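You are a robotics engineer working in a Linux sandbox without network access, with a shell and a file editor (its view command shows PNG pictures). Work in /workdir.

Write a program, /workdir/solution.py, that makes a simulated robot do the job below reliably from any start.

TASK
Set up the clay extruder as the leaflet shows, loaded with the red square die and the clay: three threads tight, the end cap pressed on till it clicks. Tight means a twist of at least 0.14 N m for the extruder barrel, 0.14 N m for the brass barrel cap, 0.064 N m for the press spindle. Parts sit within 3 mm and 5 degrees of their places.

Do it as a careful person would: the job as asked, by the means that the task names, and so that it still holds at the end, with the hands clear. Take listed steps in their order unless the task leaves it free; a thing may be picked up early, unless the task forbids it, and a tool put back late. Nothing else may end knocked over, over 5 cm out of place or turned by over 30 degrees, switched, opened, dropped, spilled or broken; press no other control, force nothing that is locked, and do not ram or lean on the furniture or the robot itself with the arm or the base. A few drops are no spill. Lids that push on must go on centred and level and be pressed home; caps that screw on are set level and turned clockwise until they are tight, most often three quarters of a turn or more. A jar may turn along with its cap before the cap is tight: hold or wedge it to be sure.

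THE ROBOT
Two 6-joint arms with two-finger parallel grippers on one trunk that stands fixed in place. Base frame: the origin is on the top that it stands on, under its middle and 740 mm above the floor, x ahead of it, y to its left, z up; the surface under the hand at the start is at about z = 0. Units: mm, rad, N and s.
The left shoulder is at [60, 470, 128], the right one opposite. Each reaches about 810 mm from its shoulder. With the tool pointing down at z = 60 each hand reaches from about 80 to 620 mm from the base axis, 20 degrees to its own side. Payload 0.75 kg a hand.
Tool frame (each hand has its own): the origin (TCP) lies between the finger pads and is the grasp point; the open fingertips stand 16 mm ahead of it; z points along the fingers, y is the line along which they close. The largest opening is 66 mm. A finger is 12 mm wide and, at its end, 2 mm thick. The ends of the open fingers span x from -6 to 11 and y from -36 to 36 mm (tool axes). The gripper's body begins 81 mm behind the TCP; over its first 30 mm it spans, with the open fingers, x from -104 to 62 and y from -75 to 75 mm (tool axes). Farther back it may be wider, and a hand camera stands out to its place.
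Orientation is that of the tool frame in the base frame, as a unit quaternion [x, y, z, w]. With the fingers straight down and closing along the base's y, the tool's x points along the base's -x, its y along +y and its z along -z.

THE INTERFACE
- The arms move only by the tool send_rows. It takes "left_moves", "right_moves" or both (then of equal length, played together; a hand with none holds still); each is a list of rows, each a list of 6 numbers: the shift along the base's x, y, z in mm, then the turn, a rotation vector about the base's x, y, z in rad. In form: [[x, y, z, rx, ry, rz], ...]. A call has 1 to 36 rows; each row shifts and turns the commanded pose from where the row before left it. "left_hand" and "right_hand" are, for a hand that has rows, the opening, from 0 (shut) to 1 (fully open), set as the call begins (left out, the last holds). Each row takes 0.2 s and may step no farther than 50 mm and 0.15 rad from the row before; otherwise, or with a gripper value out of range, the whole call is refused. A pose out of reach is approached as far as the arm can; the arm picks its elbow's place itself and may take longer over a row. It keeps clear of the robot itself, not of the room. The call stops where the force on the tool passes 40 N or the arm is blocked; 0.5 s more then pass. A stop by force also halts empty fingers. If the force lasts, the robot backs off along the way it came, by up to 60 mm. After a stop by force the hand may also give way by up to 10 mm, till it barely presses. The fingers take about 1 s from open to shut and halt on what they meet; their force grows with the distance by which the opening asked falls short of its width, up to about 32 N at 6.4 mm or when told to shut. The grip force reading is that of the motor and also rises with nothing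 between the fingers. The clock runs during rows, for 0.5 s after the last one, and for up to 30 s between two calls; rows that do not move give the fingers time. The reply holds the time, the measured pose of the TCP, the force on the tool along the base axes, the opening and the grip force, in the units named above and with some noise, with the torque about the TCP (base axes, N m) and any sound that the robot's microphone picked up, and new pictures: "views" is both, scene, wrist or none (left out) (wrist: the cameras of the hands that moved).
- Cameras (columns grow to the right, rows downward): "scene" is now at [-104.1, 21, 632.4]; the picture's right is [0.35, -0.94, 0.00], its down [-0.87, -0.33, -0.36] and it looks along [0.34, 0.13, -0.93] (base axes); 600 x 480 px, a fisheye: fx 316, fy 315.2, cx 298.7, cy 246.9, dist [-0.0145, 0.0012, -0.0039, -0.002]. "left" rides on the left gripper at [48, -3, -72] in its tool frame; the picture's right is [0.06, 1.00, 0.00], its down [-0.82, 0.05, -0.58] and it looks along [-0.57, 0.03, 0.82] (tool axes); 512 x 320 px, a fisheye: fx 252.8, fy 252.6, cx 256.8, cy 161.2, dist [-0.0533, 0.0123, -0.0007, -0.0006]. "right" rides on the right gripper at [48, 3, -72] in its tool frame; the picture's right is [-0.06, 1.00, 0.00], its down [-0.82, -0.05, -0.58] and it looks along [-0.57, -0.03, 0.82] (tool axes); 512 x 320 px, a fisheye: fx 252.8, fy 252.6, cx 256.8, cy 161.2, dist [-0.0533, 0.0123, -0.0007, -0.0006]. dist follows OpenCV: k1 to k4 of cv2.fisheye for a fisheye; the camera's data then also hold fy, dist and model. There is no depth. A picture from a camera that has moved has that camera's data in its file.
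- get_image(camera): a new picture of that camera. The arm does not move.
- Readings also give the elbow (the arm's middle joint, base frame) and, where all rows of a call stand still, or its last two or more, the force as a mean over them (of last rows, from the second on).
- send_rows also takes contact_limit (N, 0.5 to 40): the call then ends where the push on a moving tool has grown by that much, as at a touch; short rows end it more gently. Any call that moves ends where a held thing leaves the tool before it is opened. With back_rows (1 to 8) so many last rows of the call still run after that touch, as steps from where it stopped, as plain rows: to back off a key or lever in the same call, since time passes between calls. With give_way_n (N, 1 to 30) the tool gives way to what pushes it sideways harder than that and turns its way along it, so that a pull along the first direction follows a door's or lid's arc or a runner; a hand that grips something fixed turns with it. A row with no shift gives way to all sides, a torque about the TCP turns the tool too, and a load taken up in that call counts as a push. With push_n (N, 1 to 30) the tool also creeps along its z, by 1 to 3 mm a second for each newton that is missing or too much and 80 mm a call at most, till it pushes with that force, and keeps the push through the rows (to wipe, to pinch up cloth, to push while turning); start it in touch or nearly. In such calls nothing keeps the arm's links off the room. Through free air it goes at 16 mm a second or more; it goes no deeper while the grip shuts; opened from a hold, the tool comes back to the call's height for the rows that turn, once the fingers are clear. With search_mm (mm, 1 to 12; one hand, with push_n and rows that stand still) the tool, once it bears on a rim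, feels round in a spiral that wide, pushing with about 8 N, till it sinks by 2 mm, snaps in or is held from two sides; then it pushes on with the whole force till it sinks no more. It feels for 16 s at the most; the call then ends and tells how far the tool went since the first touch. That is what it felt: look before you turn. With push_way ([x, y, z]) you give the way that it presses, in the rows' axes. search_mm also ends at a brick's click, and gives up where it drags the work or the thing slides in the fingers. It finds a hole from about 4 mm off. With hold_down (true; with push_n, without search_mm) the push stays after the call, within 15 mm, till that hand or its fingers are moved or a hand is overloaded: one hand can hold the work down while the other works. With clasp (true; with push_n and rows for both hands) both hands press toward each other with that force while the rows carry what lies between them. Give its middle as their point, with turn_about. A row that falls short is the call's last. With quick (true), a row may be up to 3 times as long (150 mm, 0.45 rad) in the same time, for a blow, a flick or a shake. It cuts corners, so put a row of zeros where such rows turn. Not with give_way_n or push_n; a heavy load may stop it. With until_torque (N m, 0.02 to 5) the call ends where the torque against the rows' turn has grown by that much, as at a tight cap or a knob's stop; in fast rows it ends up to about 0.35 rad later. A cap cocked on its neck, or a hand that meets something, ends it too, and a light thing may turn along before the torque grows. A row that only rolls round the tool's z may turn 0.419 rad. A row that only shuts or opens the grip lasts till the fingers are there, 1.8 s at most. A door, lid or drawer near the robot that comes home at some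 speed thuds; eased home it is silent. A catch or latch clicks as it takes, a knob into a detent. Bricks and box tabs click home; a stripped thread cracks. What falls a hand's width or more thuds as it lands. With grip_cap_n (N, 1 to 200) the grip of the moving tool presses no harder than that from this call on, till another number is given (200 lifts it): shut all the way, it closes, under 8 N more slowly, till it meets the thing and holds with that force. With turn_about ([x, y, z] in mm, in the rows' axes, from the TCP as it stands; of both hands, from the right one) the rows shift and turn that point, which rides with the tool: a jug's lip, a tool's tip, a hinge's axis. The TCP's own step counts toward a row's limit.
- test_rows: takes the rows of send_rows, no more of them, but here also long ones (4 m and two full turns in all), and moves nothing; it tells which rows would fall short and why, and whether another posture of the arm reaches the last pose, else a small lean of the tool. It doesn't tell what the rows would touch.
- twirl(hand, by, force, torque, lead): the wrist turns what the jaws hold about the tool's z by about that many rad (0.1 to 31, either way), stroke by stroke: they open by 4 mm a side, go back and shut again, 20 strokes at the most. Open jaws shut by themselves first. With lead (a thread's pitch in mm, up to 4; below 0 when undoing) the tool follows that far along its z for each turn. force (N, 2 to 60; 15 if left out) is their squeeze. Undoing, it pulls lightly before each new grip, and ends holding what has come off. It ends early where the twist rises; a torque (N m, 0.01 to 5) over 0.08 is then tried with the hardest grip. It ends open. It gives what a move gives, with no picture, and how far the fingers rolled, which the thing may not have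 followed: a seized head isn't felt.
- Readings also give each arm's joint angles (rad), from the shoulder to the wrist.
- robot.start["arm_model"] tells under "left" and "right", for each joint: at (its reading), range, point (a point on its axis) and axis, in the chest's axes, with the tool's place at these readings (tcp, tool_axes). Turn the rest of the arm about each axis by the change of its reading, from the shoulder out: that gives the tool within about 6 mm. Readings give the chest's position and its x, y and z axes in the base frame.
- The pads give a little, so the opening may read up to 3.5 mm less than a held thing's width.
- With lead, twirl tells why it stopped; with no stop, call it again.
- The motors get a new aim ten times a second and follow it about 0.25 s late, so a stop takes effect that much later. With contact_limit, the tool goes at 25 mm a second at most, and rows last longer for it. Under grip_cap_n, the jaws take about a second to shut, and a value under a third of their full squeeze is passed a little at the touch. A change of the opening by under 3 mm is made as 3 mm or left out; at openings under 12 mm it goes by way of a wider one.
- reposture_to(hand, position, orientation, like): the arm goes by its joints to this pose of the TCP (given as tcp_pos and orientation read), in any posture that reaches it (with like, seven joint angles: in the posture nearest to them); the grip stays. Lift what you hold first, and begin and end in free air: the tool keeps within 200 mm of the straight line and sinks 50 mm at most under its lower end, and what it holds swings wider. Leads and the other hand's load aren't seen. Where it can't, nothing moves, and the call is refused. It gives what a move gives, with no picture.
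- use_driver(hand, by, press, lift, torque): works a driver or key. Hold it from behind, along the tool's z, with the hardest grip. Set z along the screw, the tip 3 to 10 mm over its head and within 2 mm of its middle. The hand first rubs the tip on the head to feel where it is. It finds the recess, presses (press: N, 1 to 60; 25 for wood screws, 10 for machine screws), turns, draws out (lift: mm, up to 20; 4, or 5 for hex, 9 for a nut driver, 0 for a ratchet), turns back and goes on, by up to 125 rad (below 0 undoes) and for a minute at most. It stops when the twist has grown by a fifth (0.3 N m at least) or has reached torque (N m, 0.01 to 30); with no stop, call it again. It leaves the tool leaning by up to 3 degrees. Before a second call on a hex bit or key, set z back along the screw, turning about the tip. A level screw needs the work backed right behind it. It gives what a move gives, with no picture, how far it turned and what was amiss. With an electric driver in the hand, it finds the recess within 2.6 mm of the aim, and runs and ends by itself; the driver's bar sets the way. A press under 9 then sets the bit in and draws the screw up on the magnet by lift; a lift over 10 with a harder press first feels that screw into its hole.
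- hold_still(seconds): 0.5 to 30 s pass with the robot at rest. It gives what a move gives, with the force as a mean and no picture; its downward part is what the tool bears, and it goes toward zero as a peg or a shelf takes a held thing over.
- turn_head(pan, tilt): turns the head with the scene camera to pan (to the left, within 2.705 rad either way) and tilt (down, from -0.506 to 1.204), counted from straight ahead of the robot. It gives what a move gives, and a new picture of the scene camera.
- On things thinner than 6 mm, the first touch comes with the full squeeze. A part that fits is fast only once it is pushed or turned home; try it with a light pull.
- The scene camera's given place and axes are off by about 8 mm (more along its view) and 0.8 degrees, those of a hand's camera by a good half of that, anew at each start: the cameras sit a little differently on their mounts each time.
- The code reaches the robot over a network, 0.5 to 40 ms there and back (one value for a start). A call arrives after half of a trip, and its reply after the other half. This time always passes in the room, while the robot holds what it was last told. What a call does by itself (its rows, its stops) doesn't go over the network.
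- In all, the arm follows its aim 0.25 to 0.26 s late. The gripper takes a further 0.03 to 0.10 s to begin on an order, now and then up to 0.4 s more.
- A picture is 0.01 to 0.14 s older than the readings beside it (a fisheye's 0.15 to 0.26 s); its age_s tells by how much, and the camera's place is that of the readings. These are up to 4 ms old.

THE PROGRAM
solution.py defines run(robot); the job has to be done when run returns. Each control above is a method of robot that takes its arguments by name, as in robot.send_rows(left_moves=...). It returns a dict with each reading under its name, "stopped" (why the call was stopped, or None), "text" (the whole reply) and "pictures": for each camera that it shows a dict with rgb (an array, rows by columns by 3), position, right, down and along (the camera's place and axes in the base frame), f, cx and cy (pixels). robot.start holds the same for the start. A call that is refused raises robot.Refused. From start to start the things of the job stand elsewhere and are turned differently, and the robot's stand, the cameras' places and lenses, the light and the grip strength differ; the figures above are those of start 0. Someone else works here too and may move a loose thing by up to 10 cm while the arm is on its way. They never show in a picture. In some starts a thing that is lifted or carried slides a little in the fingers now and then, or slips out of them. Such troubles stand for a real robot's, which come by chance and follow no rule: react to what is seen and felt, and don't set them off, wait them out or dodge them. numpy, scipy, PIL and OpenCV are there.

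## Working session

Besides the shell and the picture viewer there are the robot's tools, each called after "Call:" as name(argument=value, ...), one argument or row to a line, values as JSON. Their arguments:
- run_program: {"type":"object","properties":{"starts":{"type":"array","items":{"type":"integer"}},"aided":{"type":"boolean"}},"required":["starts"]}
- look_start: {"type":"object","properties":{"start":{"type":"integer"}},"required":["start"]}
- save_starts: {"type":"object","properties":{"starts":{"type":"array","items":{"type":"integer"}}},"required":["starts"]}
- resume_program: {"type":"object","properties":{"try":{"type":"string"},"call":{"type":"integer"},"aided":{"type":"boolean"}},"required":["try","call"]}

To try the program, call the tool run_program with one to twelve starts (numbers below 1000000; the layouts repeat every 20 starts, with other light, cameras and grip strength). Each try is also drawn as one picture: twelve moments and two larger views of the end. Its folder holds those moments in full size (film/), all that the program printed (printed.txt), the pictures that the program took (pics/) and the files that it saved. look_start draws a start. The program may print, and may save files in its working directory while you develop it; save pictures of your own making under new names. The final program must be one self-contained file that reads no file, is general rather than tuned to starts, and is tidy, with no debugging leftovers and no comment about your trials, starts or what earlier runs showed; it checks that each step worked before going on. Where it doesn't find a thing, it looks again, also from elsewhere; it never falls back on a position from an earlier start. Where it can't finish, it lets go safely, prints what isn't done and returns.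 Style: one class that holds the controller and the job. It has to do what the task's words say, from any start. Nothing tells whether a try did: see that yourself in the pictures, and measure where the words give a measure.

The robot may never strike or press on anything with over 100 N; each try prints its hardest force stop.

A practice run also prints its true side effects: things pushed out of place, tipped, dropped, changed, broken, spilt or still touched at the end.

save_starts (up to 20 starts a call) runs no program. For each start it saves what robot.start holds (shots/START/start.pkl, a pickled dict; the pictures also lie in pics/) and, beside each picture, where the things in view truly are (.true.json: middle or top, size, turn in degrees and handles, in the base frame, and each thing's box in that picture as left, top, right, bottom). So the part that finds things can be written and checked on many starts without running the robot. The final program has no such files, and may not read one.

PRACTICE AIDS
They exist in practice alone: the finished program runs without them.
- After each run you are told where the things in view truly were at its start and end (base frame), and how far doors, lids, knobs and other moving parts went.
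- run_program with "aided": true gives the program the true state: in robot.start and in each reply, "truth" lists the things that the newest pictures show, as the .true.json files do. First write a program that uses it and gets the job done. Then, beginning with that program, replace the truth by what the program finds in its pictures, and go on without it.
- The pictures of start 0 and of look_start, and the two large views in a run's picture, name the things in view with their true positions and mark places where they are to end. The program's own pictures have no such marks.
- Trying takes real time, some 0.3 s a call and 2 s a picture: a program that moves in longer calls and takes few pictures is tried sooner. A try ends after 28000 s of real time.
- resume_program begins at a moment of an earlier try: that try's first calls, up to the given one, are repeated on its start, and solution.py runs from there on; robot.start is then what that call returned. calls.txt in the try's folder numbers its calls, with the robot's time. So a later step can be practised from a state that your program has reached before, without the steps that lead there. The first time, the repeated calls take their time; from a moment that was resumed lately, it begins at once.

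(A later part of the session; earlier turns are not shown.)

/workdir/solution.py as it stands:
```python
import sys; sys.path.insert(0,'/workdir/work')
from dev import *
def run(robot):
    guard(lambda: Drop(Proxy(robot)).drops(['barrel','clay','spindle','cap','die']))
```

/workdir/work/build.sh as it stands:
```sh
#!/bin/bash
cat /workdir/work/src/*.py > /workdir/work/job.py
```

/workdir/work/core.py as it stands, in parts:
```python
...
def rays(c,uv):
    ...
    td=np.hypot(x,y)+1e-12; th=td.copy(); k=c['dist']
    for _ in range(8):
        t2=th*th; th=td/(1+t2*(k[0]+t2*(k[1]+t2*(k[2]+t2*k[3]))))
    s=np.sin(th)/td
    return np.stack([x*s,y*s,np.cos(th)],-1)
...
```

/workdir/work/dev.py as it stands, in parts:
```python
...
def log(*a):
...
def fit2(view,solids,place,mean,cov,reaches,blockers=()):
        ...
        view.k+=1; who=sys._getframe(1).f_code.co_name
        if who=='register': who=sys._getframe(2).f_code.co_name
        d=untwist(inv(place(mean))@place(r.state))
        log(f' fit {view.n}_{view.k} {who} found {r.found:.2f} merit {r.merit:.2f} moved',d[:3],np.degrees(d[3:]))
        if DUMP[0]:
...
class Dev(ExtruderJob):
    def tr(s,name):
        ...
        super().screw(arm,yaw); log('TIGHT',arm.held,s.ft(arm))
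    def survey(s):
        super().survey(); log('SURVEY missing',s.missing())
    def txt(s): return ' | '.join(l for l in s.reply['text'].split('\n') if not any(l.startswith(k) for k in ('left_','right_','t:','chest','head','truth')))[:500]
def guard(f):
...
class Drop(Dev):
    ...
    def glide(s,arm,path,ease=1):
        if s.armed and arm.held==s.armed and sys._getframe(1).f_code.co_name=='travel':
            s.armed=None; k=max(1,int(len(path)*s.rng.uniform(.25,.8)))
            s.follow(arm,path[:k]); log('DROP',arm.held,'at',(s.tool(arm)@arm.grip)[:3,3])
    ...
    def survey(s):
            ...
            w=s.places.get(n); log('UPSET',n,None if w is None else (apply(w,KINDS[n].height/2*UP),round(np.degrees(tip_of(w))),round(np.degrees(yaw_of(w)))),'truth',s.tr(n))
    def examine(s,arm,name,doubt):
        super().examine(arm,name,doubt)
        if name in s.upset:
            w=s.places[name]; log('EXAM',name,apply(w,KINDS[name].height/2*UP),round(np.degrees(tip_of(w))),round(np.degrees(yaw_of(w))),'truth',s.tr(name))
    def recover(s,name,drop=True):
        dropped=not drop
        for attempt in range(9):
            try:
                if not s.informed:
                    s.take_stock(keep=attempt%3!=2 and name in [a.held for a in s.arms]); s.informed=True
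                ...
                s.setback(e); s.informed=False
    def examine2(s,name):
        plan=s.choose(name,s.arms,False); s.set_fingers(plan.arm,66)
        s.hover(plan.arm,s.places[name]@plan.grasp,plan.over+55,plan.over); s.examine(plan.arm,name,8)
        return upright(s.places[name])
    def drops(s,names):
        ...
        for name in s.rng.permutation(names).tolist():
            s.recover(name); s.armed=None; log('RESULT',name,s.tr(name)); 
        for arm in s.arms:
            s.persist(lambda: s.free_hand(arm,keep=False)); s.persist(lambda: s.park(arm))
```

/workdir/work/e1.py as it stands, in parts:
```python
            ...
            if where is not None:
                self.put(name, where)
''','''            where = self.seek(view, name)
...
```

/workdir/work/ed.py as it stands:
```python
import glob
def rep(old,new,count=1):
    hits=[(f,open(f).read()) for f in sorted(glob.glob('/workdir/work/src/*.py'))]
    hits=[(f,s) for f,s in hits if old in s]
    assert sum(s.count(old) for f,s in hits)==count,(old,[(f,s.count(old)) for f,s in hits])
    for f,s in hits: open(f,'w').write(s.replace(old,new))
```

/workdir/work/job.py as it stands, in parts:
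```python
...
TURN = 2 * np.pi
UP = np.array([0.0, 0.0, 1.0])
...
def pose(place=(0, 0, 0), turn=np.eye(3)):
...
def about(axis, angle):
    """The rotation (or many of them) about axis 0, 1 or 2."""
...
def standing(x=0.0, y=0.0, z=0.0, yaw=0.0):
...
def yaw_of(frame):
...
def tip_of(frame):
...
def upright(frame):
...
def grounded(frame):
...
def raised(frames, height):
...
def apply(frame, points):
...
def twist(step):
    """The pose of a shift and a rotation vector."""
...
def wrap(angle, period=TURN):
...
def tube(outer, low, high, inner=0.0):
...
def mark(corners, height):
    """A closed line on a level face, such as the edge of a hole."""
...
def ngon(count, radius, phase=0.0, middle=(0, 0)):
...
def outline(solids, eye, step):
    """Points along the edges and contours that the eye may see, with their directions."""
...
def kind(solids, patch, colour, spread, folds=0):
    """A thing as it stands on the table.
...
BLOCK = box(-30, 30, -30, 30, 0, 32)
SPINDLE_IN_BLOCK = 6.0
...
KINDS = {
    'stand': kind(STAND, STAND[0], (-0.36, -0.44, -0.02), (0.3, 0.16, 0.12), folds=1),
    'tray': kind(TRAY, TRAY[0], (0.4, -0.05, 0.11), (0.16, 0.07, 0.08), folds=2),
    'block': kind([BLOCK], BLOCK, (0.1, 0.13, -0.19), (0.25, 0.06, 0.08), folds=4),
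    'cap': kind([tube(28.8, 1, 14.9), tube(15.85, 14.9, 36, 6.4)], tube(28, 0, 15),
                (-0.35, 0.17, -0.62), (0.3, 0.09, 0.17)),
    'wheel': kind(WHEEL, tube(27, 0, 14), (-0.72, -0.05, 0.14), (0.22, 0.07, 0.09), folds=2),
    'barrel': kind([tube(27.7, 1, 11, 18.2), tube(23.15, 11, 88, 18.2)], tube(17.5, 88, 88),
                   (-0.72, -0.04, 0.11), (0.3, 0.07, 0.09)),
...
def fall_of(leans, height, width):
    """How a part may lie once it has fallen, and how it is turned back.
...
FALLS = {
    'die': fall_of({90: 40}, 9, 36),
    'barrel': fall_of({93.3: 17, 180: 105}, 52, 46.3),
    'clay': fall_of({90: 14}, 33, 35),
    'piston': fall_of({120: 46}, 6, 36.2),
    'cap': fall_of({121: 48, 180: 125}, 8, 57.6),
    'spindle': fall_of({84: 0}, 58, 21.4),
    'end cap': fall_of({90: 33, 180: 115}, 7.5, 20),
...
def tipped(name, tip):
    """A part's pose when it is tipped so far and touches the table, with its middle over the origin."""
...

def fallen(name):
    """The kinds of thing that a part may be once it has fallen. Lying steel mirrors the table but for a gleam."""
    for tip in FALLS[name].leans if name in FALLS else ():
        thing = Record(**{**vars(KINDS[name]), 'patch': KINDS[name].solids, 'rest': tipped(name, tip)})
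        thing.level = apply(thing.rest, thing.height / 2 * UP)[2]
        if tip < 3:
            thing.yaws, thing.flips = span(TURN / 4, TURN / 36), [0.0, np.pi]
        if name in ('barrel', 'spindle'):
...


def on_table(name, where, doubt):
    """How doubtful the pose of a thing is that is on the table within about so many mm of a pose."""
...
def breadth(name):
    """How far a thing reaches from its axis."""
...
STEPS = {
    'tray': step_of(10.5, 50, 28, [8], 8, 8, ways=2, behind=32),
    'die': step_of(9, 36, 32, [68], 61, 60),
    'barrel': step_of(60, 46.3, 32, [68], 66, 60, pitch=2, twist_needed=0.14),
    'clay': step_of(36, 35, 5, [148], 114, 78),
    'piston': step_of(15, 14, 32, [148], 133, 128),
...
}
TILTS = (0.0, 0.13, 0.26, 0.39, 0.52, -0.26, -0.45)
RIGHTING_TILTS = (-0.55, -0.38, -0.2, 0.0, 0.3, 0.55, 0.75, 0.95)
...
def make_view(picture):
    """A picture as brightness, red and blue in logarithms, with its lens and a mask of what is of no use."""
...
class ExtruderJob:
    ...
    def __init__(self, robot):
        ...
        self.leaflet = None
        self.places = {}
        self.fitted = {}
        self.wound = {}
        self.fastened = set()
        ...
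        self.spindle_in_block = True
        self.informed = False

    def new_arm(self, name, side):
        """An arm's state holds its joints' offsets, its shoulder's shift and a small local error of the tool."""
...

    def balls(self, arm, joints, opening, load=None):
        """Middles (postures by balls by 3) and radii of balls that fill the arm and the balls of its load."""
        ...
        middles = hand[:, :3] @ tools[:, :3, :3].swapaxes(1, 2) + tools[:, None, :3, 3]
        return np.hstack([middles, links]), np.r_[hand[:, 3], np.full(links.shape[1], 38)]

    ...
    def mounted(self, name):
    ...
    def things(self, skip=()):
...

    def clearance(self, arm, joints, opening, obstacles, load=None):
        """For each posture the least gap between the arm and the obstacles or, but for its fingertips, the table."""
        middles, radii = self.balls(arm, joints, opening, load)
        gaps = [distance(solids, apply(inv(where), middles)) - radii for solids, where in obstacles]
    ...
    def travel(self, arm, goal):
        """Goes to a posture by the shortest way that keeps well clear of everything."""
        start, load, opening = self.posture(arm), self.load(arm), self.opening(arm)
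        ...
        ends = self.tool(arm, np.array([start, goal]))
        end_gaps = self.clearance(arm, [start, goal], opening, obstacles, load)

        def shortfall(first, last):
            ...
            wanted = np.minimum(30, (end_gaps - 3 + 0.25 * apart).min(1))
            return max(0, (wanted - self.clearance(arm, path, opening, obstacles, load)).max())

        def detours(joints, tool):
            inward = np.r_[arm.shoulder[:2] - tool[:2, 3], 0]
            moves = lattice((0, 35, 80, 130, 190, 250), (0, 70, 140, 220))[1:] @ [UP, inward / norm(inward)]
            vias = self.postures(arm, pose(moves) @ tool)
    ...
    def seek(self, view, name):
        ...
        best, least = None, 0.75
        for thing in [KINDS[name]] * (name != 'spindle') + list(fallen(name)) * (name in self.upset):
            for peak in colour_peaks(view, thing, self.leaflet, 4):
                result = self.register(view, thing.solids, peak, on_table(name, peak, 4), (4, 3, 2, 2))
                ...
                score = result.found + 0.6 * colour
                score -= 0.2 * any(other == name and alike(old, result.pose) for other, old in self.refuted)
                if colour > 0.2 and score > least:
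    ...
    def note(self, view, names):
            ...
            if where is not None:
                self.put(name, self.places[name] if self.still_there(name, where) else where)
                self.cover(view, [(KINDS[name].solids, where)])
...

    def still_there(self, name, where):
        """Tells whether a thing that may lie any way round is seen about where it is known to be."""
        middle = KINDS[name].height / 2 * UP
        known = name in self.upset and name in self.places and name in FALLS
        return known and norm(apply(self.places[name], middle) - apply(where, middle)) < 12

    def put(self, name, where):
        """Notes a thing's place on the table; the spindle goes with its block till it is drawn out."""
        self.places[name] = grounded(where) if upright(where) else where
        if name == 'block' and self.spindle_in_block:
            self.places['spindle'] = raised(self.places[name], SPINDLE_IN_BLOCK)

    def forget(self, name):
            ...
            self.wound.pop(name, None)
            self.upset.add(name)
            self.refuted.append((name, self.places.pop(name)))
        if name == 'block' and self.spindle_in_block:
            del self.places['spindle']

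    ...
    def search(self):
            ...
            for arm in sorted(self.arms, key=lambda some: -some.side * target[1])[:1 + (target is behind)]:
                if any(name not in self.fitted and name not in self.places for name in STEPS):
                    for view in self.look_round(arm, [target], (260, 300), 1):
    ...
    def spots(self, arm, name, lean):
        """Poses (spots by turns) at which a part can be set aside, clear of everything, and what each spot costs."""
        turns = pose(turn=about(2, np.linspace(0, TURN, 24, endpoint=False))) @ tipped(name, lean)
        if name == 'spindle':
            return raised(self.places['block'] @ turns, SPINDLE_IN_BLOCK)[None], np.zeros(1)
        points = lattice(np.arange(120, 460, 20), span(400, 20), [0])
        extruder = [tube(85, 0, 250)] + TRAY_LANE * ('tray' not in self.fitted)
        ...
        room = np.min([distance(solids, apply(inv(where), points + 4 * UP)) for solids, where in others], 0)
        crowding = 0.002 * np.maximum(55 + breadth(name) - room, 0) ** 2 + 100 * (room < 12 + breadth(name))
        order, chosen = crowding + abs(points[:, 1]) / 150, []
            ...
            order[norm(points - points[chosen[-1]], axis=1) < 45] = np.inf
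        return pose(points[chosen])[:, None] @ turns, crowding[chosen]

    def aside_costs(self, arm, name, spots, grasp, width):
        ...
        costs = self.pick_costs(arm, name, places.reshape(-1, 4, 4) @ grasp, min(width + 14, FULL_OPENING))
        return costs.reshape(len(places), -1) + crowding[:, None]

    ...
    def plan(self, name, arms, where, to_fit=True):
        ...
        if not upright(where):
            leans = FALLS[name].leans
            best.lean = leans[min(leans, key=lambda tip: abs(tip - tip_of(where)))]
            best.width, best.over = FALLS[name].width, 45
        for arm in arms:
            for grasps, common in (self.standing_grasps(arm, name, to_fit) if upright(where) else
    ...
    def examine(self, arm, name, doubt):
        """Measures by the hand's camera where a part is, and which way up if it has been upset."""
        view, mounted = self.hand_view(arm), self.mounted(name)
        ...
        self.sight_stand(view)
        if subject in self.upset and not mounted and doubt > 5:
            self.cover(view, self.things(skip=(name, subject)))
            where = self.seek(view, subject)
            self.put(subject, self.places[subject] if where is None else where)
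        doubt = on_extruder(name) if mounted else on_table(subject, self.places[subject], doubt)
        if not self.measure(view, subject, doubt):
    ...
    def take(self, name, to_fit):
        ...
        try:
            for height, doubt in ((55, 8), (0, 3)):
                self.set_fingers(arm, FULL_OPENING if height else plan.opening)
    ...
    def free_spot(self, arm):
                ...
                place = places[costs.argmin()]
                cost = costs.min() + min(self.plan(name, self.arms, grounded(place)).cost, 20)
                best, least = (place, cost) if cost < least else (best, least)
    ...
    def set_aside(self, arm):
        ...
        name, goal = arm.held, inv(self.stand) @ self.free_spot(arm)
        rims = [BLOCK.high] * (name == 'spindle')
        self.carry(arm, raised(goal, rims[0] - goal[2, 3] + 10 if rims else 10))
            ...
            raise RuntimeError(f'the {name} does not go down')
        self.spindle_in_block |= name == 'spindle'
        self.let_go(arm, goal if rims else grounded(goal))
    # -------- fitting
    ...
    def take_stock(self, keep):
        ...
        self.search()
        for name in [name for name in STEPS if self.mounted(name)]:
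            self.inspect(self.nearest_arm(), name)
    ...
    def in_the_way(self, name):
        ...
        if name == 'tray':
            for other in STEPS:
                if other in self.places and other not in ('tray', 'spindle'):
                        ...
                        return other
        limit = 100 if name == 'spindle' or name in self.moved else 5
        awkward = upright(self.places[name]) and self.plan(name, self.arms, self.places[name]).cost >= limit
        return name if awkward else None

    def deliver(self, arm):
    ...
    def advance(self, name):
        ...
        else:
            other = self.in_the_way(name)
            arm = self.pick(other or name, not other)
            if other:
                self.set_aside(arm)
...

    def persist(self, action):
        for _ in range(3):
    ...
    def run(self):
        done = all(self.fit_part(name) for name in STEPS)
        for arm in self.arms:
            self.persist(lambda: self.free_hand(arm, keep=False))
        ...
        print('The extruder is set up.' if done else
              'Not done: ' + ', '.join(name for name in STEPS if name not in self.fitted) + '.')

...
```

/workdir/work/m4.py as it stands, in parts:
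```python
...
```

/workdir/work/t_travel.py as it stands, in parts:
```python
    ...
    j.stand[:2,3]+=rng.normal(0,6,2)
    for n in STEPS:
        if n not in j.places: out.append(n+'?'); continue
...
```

View /workdir/work/a.png

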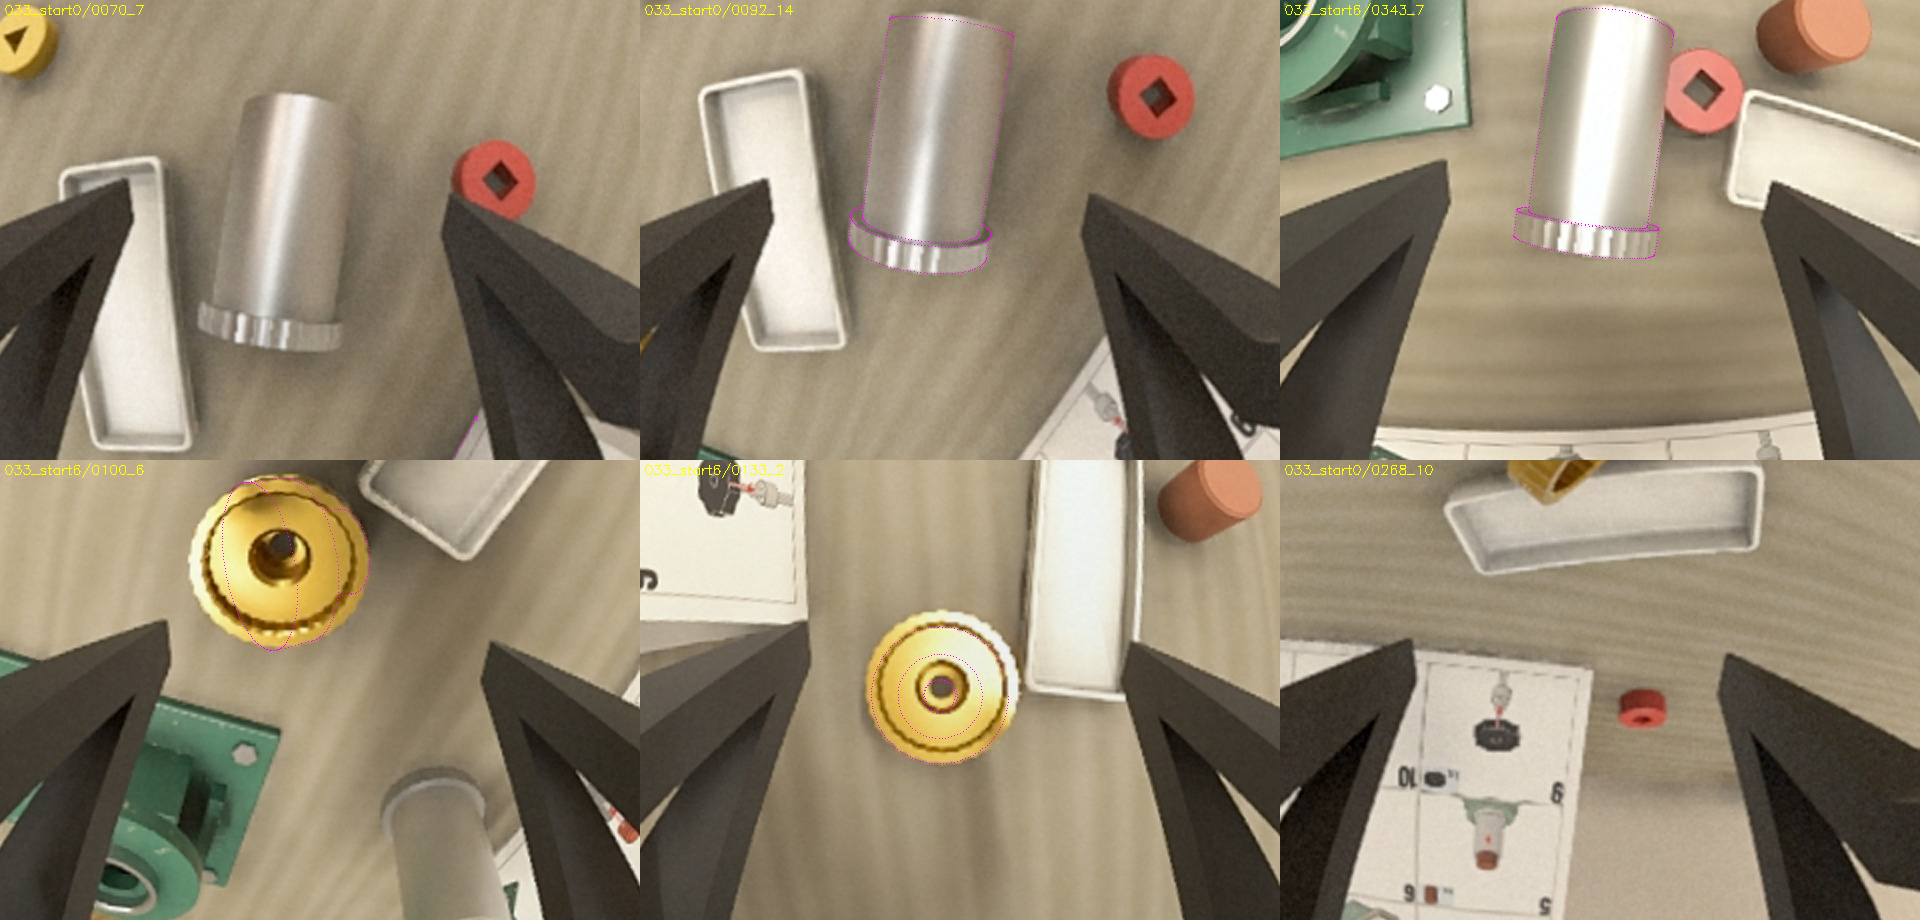

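```bash
cd /workdir/work; export OMP_NUM_THREADS=1 OPENBLAS_NUM_THREADS=1; cp -r src src_old5; cat > e4.py <<'E'
from ed import rep
# models
rep("kind([tube(28.8, 1, 14.9), tube(15.85, 14.9, 36, 6.4)], tube(28, 0, 15),","kind([tube(28.8, 1, 14.9), tube(15.85, 14.9, 36, 6.4), mark(ngon(36, 24.3), 1)], tube(28, 0, 15),")
rep("[tube(27.7, 1, 11, 18.2), tube(23.15, 11, 88, 18.2)]","[tube(27.7, 1, 11, 23), tube(23.15, 11, 88, 18.2)]")
rep("'spindle': fall_of({84: 0}, 58, 21.4),","'spindle': fall_of({84: 0, 0: 0}, 58, 21.4),")
rep('''def fallen(name):
    """The kinds of thing that a part may be once it has fallen. Lying steel mirrors the table but for a gleam."""
    for tip in FALLS[name].leans if name in FALLS else ():
''','''def settled(name, where):
    """The pose into which a part rocks when it is let go on the table at a lean."""
    tips = [tip for tip in FALLS[name].leans if tip < tip_of(where) + 0.1] if name in FALLS else []
    after = standing(yaw=yaw_of(where)) @ tipped(name, max(tips, default=0))
    pivot = min(outline(KINDS[name].solids, UP, 2)[0], key=lambda point: where[2, :3] @ point)
    return pose((apply(where, pivot) - apply(after, pivot)) * (1, 1, 0)) @ after


def variants(name, upset):
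    """The kinds of thing that a part may be on the table. Steel that has fallen mirrors the table but for a gleam."""
    if name != 'spindle':
        yield KINDS[name]
    for tip in FALLS[name].leans if upset and name in FALLS else ():
''')
rep("        if tip < 3:\n","        if 0 < tip < 3:\n")
rep("""TILTS = (0.0, 0.13,""","""ORDER = tuple(STEPS)
BYSTANDERS = ('round die', 'triangle die')
STEPS.update(dict.fromkeys(BYSTANDERS, STEPS['die']))
TILTS = (0.0, 0.13,""")
rep("not in self.places for name in STEPS):","not in self.places for name in ORDER):")
rep("[name for name in STEPS if self.mounted(name)]","[name for name in ORDER if self.mounted(name)]")
rep("for other in STEPS:","for other in ORDER:")
rep("all(self.fit_part(name) for name in STEPS)\n","all(self.fit_part(name) for name in ORDER)\n        if self.dropped:\n            self.persist(self.tidy)\n")
rep("name for name in STEPS if name not in self.fitted","name for name in ORDER if name not in self.fitted")
rep("        self.places = {}\n","        self.places = {}\n        self.first_places = {}\n")
rep("        self.informed = False\n\n    def new_arm","        self.dropped = False\n        self.informed = False\n\n    def new_arm")
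# travel
rep("def balls(self, arm, joints, opening, load=None):","def balls(self, arm, joints, opening, load=None, girth=38):")
rep("np.full(links.shape[1], 38)]","np.full(links.shape[1], girth)]")
rep("def clearance(self, arm, joints, opening, obstacles, load=None):","def clearance(self, arm, joints, opening, obstacles, load=None, girth=38):")
rep("self.balls(arm, joints, opening, load)","self.balls(arm, joints, opening, load, girth)")
rep('''"""Goes to a posture by the shortest way that keeps well clear of everything."""''','''"""Goes to a posture by the shortest way that keeps the hand well clear of everything, and the links clear."""''')
rep("end_gaps = self.clearance(arm, [start, goal], opening, obstacles, load)","end_gaps = self.clearance(arm, [start, goal], opening, obstacles, load, 22)")
rep("self.clearance(arm, path, opening, obstacles, load)).max())","self.clearance(arm, path, opening, obstacles, load, 22)).max())")
rep("(0, 70, 140, 220))[1:]","(0, 70, 140, 220, -90))[1:]")
# seeking
rep('''        for thing in [KINDS[name]] * (name != 'spindle') + list(fallen(name)) * (name in self.upset):
''','''        for thing in variants(name, name in self.upset):
''')
rep("score -= 0.2 * any(other == name","score -= 0.15 * sum(other == name")
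rep("self.put(name, self.places[name] if self.still_there(name, where) else where)","self.put(name, where)")
rep('''    def still_there(self, name, where):
        """Tells whether a thing that may lie any way round is seen about where it is known to be."""
        middle = KINDS[name].height / 2 * UP
        known = name in self.upset and name in self.places and name in FALLS
        return known and norm(apply(self.places[name], middle) - apply(where, middle)) < 12

''','''    def recognise(self, view, name, middle):
        """The pose of a part that stands or lies any way round at about a point, or None."""
        others, results = self.things(skip=(name,)), []
        for thing in variants(name, True):
            for yaw in np.add.outer(thing.yaws[::2], thing.flips).flat:
                guess = standing(*middle[:2], 0, yaw) @ thing.rest
                results.append(self.register(view, thing.solids, guess, on_table(name, guess, 10), (6, 4, 3, 2), others))
        best = max(results, key=lambda result: result.merit + result.found)
        return best.pose if best.found > 0.55 else None

    def identify(self, name):
        """Looks closely at a part that has been upset, to see where it is and which way up."""
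        middle = apply(self.places[name], KINDS[name].height / 2 * UP)
        arms = sorted(self.arms, key=lambda arm: -arm.side * middle[1])
        for view in chain.from_iterable(self.look_round(arm, [middle], (170, 210, 260), 2) for arm in arms):
            self.sight_stand(view)
            where = self.recognise(view, name, middle)
            if where is not None:
                return self.put(name, where)
        self.forget(name)
        raise RuntimeError(f'the {name} is not where it seemed to be')

''')
rep("""        self.places[name] = grounded(where) if upright(where) else where
""","""        self.places[name] = grounded(where) if upright(where) else where
        self.first_places.setdefault(name, self.places[name])
""")
# spots
rep('''        """Poses (spots by turns) at which a part can be set aside, clear of everything, and what each spot costs."""
        turns = pose(turn=about(2, np.linspace(0, TURN, 24, endpoint=False))) @ tipped(name, lean)
        if name == 'spindle':
            return raised(self.places['block'] @ turns, SPINDLE_IN_BLOCK)[None], np.zeros(1)
''','''        """Poses (spots by turns) at which a part can be set aside, clear of everything, and what they cost."""
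        angles = np.linspace(0, TURN, 24, endpoint=False)
        turns, size = pose(turn=about(2, angles)) @ tipped(name, lean), breadth(name) + KINDS[name].height / 2 * np.sin(lean)
        if name in BYSTANDERS:
            return self.first_places[name] @ turns[None], 20 * abs(wrap(angles))
        if name == 'spindle' and not lean:
            return raised(self.places['block'] @ turns[None], SPINDLE_IN_BLOCK), 0
''')
rep("np.maximum(55 + breadth(name) - room, 0) ** 2 + 100 * (room < 12 + breadth(name))","np.maximum(55 + size - room, 0) ** 2 + 100 * (room < 12 + size)")
rep("@ turns, crowding[chosen]","@ turns, crowding[chosen, None]")
rep("costs.reshape(len(places), -1) + crowding[:, None]","costs.reshape(len(places), -1) + crowding")
rep('''            leans = FALLS[name].leans
            best.lean = leans[min(leans, key=lambda tip: abs(tip - tip_of(where)))]
            best.width, best.over = FALLS[name].width, 45
''','''            tip = min(FALLS[name].leans, key=lambda some: abs(some - tip_of(where)))
            best.lean, best.width, best.over = FALLS[name].leans[tip] if to_fit else tip, FALLS[name].width, 45
''')
rep('''        """Measures by the hand's camera where a part is, and which way up if it has been upset."""''','''        """Measures by the hand's camera where a part is."""''')
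rep('''        if subject in self.upset and not mounted and doubt > 5:
            self.cover(view, self.things(skip=(name, subject)))
            where = self.seek(view, subject)
            self.put(subject, self.places[subject] if where is None else where)
''','')
rep("for height, doubt in ((55, 8), (0, 3)):","for height, doubt in ((55 if plan.lean is None else 5, 8), (0, 3)):")
rep("min(self.plan(name, self.arms, grounded(place)).cost, 20)","min(self.plan(name, self.arms, settled(name, place)).cost, 20)")
rep("rims = [BLOCK.high] * (name == 'spindle')","rims = [BLOCK.high] * (name == 'spindle' and not arm.lean)")
rep("""        self.spindle_in_block |= name == 'spindle'
        self.let_go(arm, goal if rims else grounded(goal))""","""        self.spindle_in_block |= bool(rims)
        self.let_go(arm, goal if rims else settled(name, goal))""")
rep("""            self.upset.add(name)
            self.spindle_in_block |= name == 'spindle'
""","""            self.upset.add(name)
            self.dropped = True
            self.spindle_in_block |= name == 'spindle'
""")
rep("""        limit = 100 if name == 'spindle' or name in self.moved else 5
        awkward = upright(self.places[name]) and self.plan(name, self.arms, self.places[name]).cost >= limit
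        return name if awkward else None
""","""        limit = 100 if name == 'spindle' or name in self.moved or not upright(self.places[name]) else 5
        return name if self.plan(name, self.arms, self.places[name]).cost >= limit else None
""")
rep("""        else:
            other = self.in_the_way(name)
""","""        else:
            if name in self.upset and name in self.loose() and name in FALLS:
                self.identify(name)
            other = self.in_the_way(name)
""")
rep('''    def persist(self, action):''','''    def tidy(self):
        """Puts back the other dies if a falling part has pushed them away."""
        self.take_stock(keep=False)
        for name in BYSTANDERS:
            if name in self.places and 35 < norm((self.places[name] - self.first_places[name])[:2, 3]) < 250:
                self.set_aside(self.pick(name, False))

    def persist(self, action):''')
E
python e4.py; ./build.sh; cat > t_rec.py <<'E'
from off import *
import job,glob,re
# recognise() on dumped hand views
def view_of(f,j):
    d=pickle.load(open(f,'rb')); h,w=d['rgb'].shape[:2]
    v=make_view(dict(rgb=d['rgb'],f=d['focal'][0],fy=d['focal'][1],cx=d['middle'][0],cy=d['middle'][1],dist=d['bend'],right=[1,0,0],down=[0,1,0],along=[0,0,1],position=[0,0,0]))
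    v.mask=np.unpackbits(d['mask'])[:h*w].reshape(h,w).copy(); v.eye=Record(state=np.zeros(6),cov=np.diag([.7,.7,.7,.004,.004,.004])**2); v.camera=lambda s:d['cam']@twist(s); v.rgb=d['rgb']; return v
C=[('033_start0',70,'barrel',(413,294),93),('033_start0',92,'barrel',(413,294),93),('033_start6',343,'barrel',(318,93),93),('033_start6',100,'cap',(284,123),180),('033_start6',133,'cap',(411,263),180),('033_start0',283,'cap',(330,220),121),('033_start6',167,'cap',(382,-176),121),('033_start0',303,'cap',(222,148),0),('033_start0',361,'spindle',(437,-109),84),('033_start6',242,'spindle',(470,-254),84),('033_start8',106,'die',(152,239),90),('033_start8',132,'die',(138,-52),0),('033_start0',118,'barrel',(131,-140),0),('033_start6',69,'clay',(275,175),0),('033_start6',69,'spindle',(330,120),None),('033_start0',92,'spindle',(440,230),None),('033_start0',92,'cap',(440,230),None),('033_start0',92,'end cap',(440,230),None)]
rng=np.random.default_rng(1)
for folder,n,name,m,tip in C[int(sys.argv[1])::2]:
    j=make(0); j.places={}; j.stand=None
    v=view_of(f'/workdir/runs/{folder}/f{n:04d}_1.pkl',j); rs=[]; reg=j.register
    j.register=lambda *a:(rs.append(reg(*a)),rs[-1])[1]
    t0=time.time(); w=j.recognise(v,name,np.r_[m,0]+rng.normal(0,9,3)); rs.sort(key=lambda r:-r.found-r.merit)
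    key=lambda r:(round(np.degrees(tip_of(r.pose))/30),round(np.cos(yaw_of(r.pose)-yaw_of(rs[0].pose))))
    alt=[r for r in rs if key(r)!=key(rs[0])][:1]
    print(folder[4:],n,name,tip,'|',*['%s tip %.0f yaw %.0f f%.2f m%.2f |'%(apply(r.pose,KINDS[name].height/2*UP)[:2]-m,np.degrees(tip_of(r.pose)),np.degrees(yaw_of(r.pose)),r.found,r.merit) for r in rs[:1]+alt],'%.0fs'%(time.time()-t0),flush=True)
E
(python t_rec.py 0 > s0.txt 2>&1 &); python t_rec.py 1 > s1.txt 2>&1; sleep 10; cat s0.txt s1.txt | cut -c1-150
```

```text
start0 70 barrel 93 | [ 0.1 -0.6] tip 93 yaw 103 f0.62 m0.44 | [ -6.2 -14.7] tip 93 yaw -167 f0.54 m0.38 | 5s
start6 343 barrel 93 | [ 0.7 -0.1] tip 93 yaw 168 f0.77 m0.55 | [-11.5   2.8] tip 93 yaw -11 f0.49 m0.35 | 5s
start6 133 cap 180 | [ 2.1 -0.9] tip 180 yaw 0 f1.00 m0.76 | [2.1 1.9] tip 121 yaw 56 f0.55 m0.34 | 6s
start6 167 cap 121 | [-0.4 -0.2] tip 121 yaw -97 f0.62 m0.43 | [30.4  2.4] tip 121 yaw 175 f0.48 m0.38 | 9s
start0 361 spindle 84 | [-22.2  12.9] tip 84 yaw -31 f0.53 m0.44 | [-1.   0.3] tip 84 yaw 149 f0.54 m0.41 | 4s
start8 106 die 90 | [0.5 0.6] tip 91 yaw -100 f0.59 m0.44 | [1.7 1.3] tip 91 yaw 78 f0.57 m0.44 | 3s
start0 118 barrel 0 | [-0.6 -0.1] tip 0 yaw -0 f0.91 m0.65 | [ -4.9 -10.9] tip 93 yaw 69 f0.38 m0.22 | 5s
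start6 69 spindle None | [18.9 28.2] tip 84 yaw -108 f0.46 m0.32 | [13.7  6. ] tip 84 yaw 82 f0.35 m0.24 | 4s
start0 92 cap None | [-49.5 -26.2] tip 121 yaw 123 f0.38 m0.25 | [-57.1 -22.7] tip 121 yaw -95 f0.34 m0.21 | 5s
start0 92 barrel 93 | [0.8 0.1] tip 93 yaw 103 f0.81 m0.53 | [-2.1 14.4] tip 93 yaw -76 f0.46 m0.34 | 5s
start6 100 cap 180 | [0.5 1.7] tip 180 yaw -0 f0.83 m0.58 | [ 0.4 -8. ] tip 121 yaw -91 f0.66 m0.40 | 7s
start0 283 cap 121 | [ 0.1 -0.1] tip 121 yaw -110 f0.69 m0.52 | [2.4 8.4] tip 121 yaw 171 f0.49 m0.30 | 11s
start0 303 cap 0 | [0.3 1.4] tip 0 yaw 0 f0.82 m0.61 | [ 8.2 -6.3] tip 121 yaw 138 f0.45 m0.26 | 8s
start6 242 spindle 84 | [ 0.6 -0.3] tip 84 yaw -33 f0.76 m0.57 | [ 21.5 -13. ] tip 84 yaw 149 f0.69 m0.38 | 5s
start8 132 die 0 | [0.  0.7] tip 0 yaw -0 f0.69 m0.53 | [3.6 6.7] tip 90 yaw -130 f0.39 m0.29 | 5s
start6 69 clay 0 | [0.4 0.7] tip 0 yaw 0 f0.85 m0.74 | [7.4 2.1] tip 90 yaw -103 f0.44 m0.27 | 3s
start0 92 spindle None | [-20.1  22.6] tip 84 yaw -82 f0.42 m0.25 | [-22.5   1.1] tip 84 yaw 92 f0.41 m0.26 | 4s
start0 92 end cap None | [-34.6  10.9] tip 90 yaw -106 f0.61 m0.39 | [-28.2 -10.6] tip 90 yaw 179 f0.53 m0.40 | 3s
```

```bash
cd /workdir/work; ls ../runs/033_start0/o036[15]_* ../runs/033_start6/o0242_* | sed 's#.*/##' | tr '\n' ' '; python m4.py 3 300,100,740,460 033_start0/$(ls ../runs/033_start0/o0361_* | sort -V | tail -n1 | sed -E 's/.*o([0-9_]+).jpg/\1/') 033_start0/0365_2 033_start6/$(ls ../runs/033_start6/o0242_* | sort -V | tail -n1 | sed -E 's/.*o([0-9_]+).jpg/\1/')
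```

```text
o0361_1.jpg o0361_2.jpg o0361_3.jpg o0361_4.jpg o0361_5.jpg o0361_6.jpg o0365_1.jpg o0365_2.jpg o0242_1.jpg o0242_2.jpg o0242_3.jpg o0242_4.jpg o0242_5.jpg o0242_6.jpg 
```

View /workdir/work/a.png

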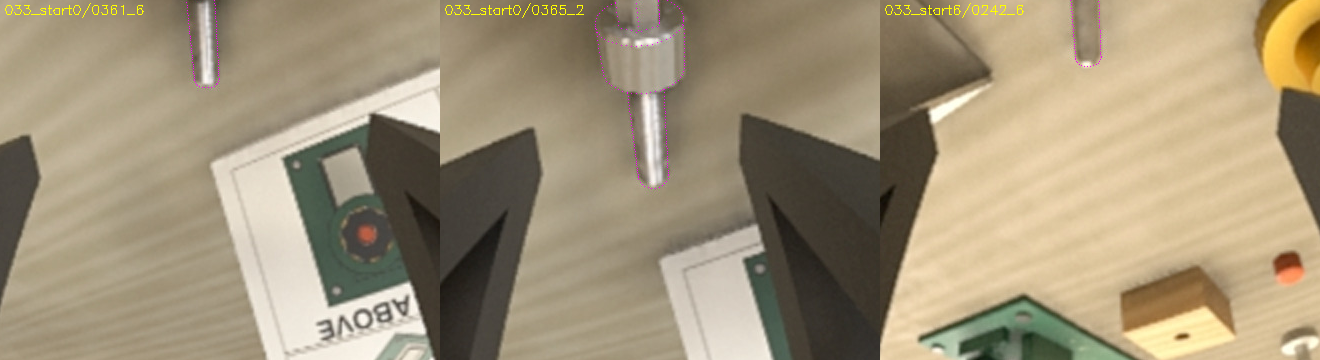

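```bash
cd /workdir/work; export OMP_NUM_THREADS=1 OPENBLAS_NUM_THREADS=1; cat > t1.py <<'E'
from off import *
import glob
for folder,ck,name in (('033_start6',249,'spindle'),('033_start12',281,'barrel'),('033_start0',201,'clay')):
    j=at(folder,ck); w=j.places[name]
    if name=='barrel': j.places.pop('spindle')
    for flip in (0,1):
        m=apply(w,KINDS[name].height/2*UP); w2=standing(*m[:2],0,yaw_of(w)+flip*np.pi)@tipped(name,tip_of(w)); j.places[name]=w2
        for fit in (True,False):
            t0=time.time(); p=j.plan(name,j.arms,w2,fit); print(name,flip,fit,'%.1f'%p.cost,p.arm and p.arm.name,p.arm and round(np.pi-tip_of(w2@p.grasp),2),'%.1fs'%(time.time()-t0))
E
python t1.py > s2.txt 2>&1 & python t_travel.py 0 > s0.txt 2>&1; wait;  (python t_travel.py 3 > s3.txt 2>&1 &); python t_travel.py 1 > s1.txt 2>&1; sleep 8; cat s2.txt; cat s0.txt s1.txt s3.txt | sort -n | grep -E ":|wall (-|[0-9] )" | cut -c1-150
```

```text
spindle 0 True 100.0 None None 0.3s
spindle 0 False 2.2 right 0.38 3.2s
spindle 1 True 2.0 right 0.55 0.3s
spindle 1 False 1.3 right 0.3 3.1s
barrel 0 True 100.0 None None 1.6s
barrel 0 False 0.5 left 0.2 3.6s
barrel 1 True 1.7 left 0.3 2.0s
barrel 1 False 0.4 left 0.0 3.3s
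clay 0 True 100.0 None None 2.2s
clay 0 False 100.0 None None 3.6s
clay 1 True 100.0 None None 1.9s
clay 1 False 2.8 left 0.0 3.5s
    except Exception as e: out.append(f'{n}: {e}'); j.places.pop(n,None); arm.held=None
    except Exception as e: out.append(f'{n}: {e}'); j.places.pop(n,None); arm.held=None
    except Exception as e: out.append(f'{n}: {e}'); j.places.pop(n,None); arm.held=None
AttributeError: 'NoneType' object has no attribute 'held' and no __dict__ for setting new attributes
AttributeError: 'NoneType' object has no attribute 'held' and no __dict__ for setting new attributes
AttributeError: 'NoneType' object has no attribute 'held' and no __dict__ for setting new attributes
AttributeError: 'types.SimpleNamespace' object has no attribute 'grasp'
AttributeError: 'types.SimpleNamespace' object has no attribute 'grasp'
AttributeError: 'types.SimpleNamespace' object has no attribute 'grasp'
During handling of the above exception, another exception occurred:
During handling of the above exception, another exception occurred:
During handling of the above exception, another exception occurred:
Traceback (most recent call last):
Traceback (most recent call last):
Traceback (most recent call last):
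Traceback (most recent call last):
Traceback (most recent call last):
Traceback (most recent call last):
```

```bash
cd /workdir/work; export OMP_NUM_THREADS=1 OPENBLAS_NUM_THREADS=1; sed -i 's/for n in STEPS/for n in ORDER/' t_travel.py t_right.py; for p in "0 1" "2 3"; do set -- $p; python t_travel.py $1 > s$1.txt 2>&1 & python t_travel.py $2 > s$2.txt 2>&1; wait; done; cat s0.txt s1.txt s2.txt s3.txt | sort -n | grep -E ":|wall (-|[0-9] )" | cut -c1-150
```

```text
4 ['tray>aside'] wall 9 11s
11 ['end cap: the left arm has no free way'] wall 15 9s
14 ['cap>aside', 'wheel>aside', 'end cap: the left arm has no free way'] wall 12 22s
17 ['cap>aside', 'wheel>aside', 'end cap>aside'] wall 9 23s
17 ['cap>aside', 'wheel>aside', 'end cap>aside'] wall 9 24s
```

```bash
cd /workdir/work; export OMP_NUM_THREADS=1 OPENBLAS_NUM_THREADS=1; grep -l "^14 .*no free" s?.txt; grep -l "^11 .*no free" s?.txt; sed 's/except Exception as e: out.append/except Exception as e:\n            import traceback; tb=e.__traceback__\n            while tb.tb_next: tb=tb.tb_next\n            f=tb.tb_frame.f_locals; print([x.name for x in traceback.extract_tb(e.__traceback__)],f["least"],f["end_gaps"],np.round(f["start"],2),np.round(f["goal"],2),f["ends"][:,:3,3],arm.held)\n            for q in np.vstack([j.leg(arm,a,b,60) for a,b in zip(f["best"],f["best"][1:])]):\n                g=[j.clearance(arm,q,f["opening"],[o],f["load"],22)[0] for o in f["obstacles"]]; print("  ",j.tool(arm,q)[:3,3],np.argmin(g)-len(g),round(min(g)))\n            out.append/' t_travel.py > t2.py; for k in $(grep -l "no free" s?.txt | tr -dc '0-9\n'); do python t2.py $k > u$k.txt 2>&1 & done; wait; cat u?.txt | grep -vE "^[0-9]+ \[" | cut -c1-220; rm u?.txt
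```

```text
s0.txt
s3.txt
['<module>', 'hover', 'travel'] 16.414676184323113 [125.9  21.7] [-0.3  1.8 -1.7  0.   1.6 -0. ] [-1.1  0.8 -0.9 -0.1  1.3  0.4] [[300.  400.  240. ]
 [315.1 -10.2  99. ]] None
   [300. 400. 240.] -8 126
   [322.6 359.  258.2] -8 127
   [338.3 312.4 272.7] -8 127
   [346.  261.8 283.4] -11 121
   [344.6 208.5 290.3] -11 81
   [333.6 154.4 293.4] -11 59
   [312.8 101.5 292.9] -11 31
   [282.3  51.6 289. ] -11 39
   [293.8  29.4 243.7] -11 24
   [303.1  11.5 196.5] -11 17
   [310.3  -1.6 148.1] -11 14
   [315.1 -10.2  99. ] -11 22
['<module>', 'hover', 'travel'] 31.362981283622947 [126.6  19.8] [-0.3  1.7 -1.7 -0.   1.6  0. ] [-1.3  0.6 -0.7  0.4  1.7 -1.9] [[300.  400.  240. ]
 [276.8 -12.9 100.1]] None
   [300. 400. 240.] -8 127
   [300.3 382.4 249.4] -8 127
   [299.2 364.1 258.9] -8 127
   [296.5 345.4 268.3] -8 127
   [292.1 326.4 277.7] -8 127
   [285.9 307.3 287.2] -8 127
   [277.7 288.2 296.5] -8 127
   [267.5 269.3 305.8] -11 127
   [255.3 251.  315. ] -11 117
   [241.1 233.4 324. ] -11 109
   [224.9 216.9 332.9] -11 104
   [206.7 201.5 341.6] -11 102
   [186.7 187.8 350.1] -11 108
   [202.7 144.5 321.2] -11 63
   [218.7 104.3 286.6] -11 20
   [234.4  67.9 246.7] -11 7
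   [249.6  35.9 202. ] -11 0
   [263.8   8.8 152.9] -11 12
   [276.8 -12.9 100.1] -11 20
```

```bash
cd /workdir/work; python - <<'E'
s=open('dev.py').read()
s=s.replace("""    def examine(s,arm,name,doubt):
        super().examine(arm,name,doubt)
        if name in s.upset:
""","""    def identify(s,name):
        super().identify(name)
        if name in s.upset:
""")
s=s.replace("""    def examine2(s,name):
""","""    def examine2(s,name):
        if name in FALLS and name in s.loose():
            s.identify(name); return upright(s.places[name])
""")
s=s.replace("""            s.recover(name); s.armed=None; log('RESULT',name,s.tr(name)); 
""","""            s.recover(name); s.armed=None; log('RESULT',name,s.tr(name)); 
        s.persist(s.tidy)
""")
s=s.replace("rng.uniform(.25,.8)","rng.uniform(.15,.6)").replace("range(9):\n            try:\n                if not s.informed","range(8):\n            try:\n                if not s.informed")
# move the logging of upset parts into Dev
a=s.index("    def survey(s):\n        super().survey()\n        for n in s.upset"); b=s.index("    def recover(s")
blk=s[a:b]; s=s[:a]+s[b:]
s=s.replace("""    def survey(s):
        super().survey(); log('SURVEY missing',s.missing())
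""",blk.replace("super().survey()\n","super().survey(); log('SURVEY missing',s.missing())\n"))
s=s.replace("if who=='register': who=sys._getframe(2).f_code.co_name\n","if who=='register': who=sys._getframe(2).f_code.co_name\n        if who=='recognise' and r.found<.5: return r\n")
open('dev.py','w').write(s)
E
./build.sh; sed -i "s/drops(\[.*\])/drops(['barrel','clay','spindle','piston','end cap','tray','wheel'])/" ../solution.py; cat ../solution.py | tail -n 1
```

```text
    guard(lambda: Drop(Proxy(robot)).drops(['barrel','clay','spindle','piston','end cap','tray','wheel']))
```

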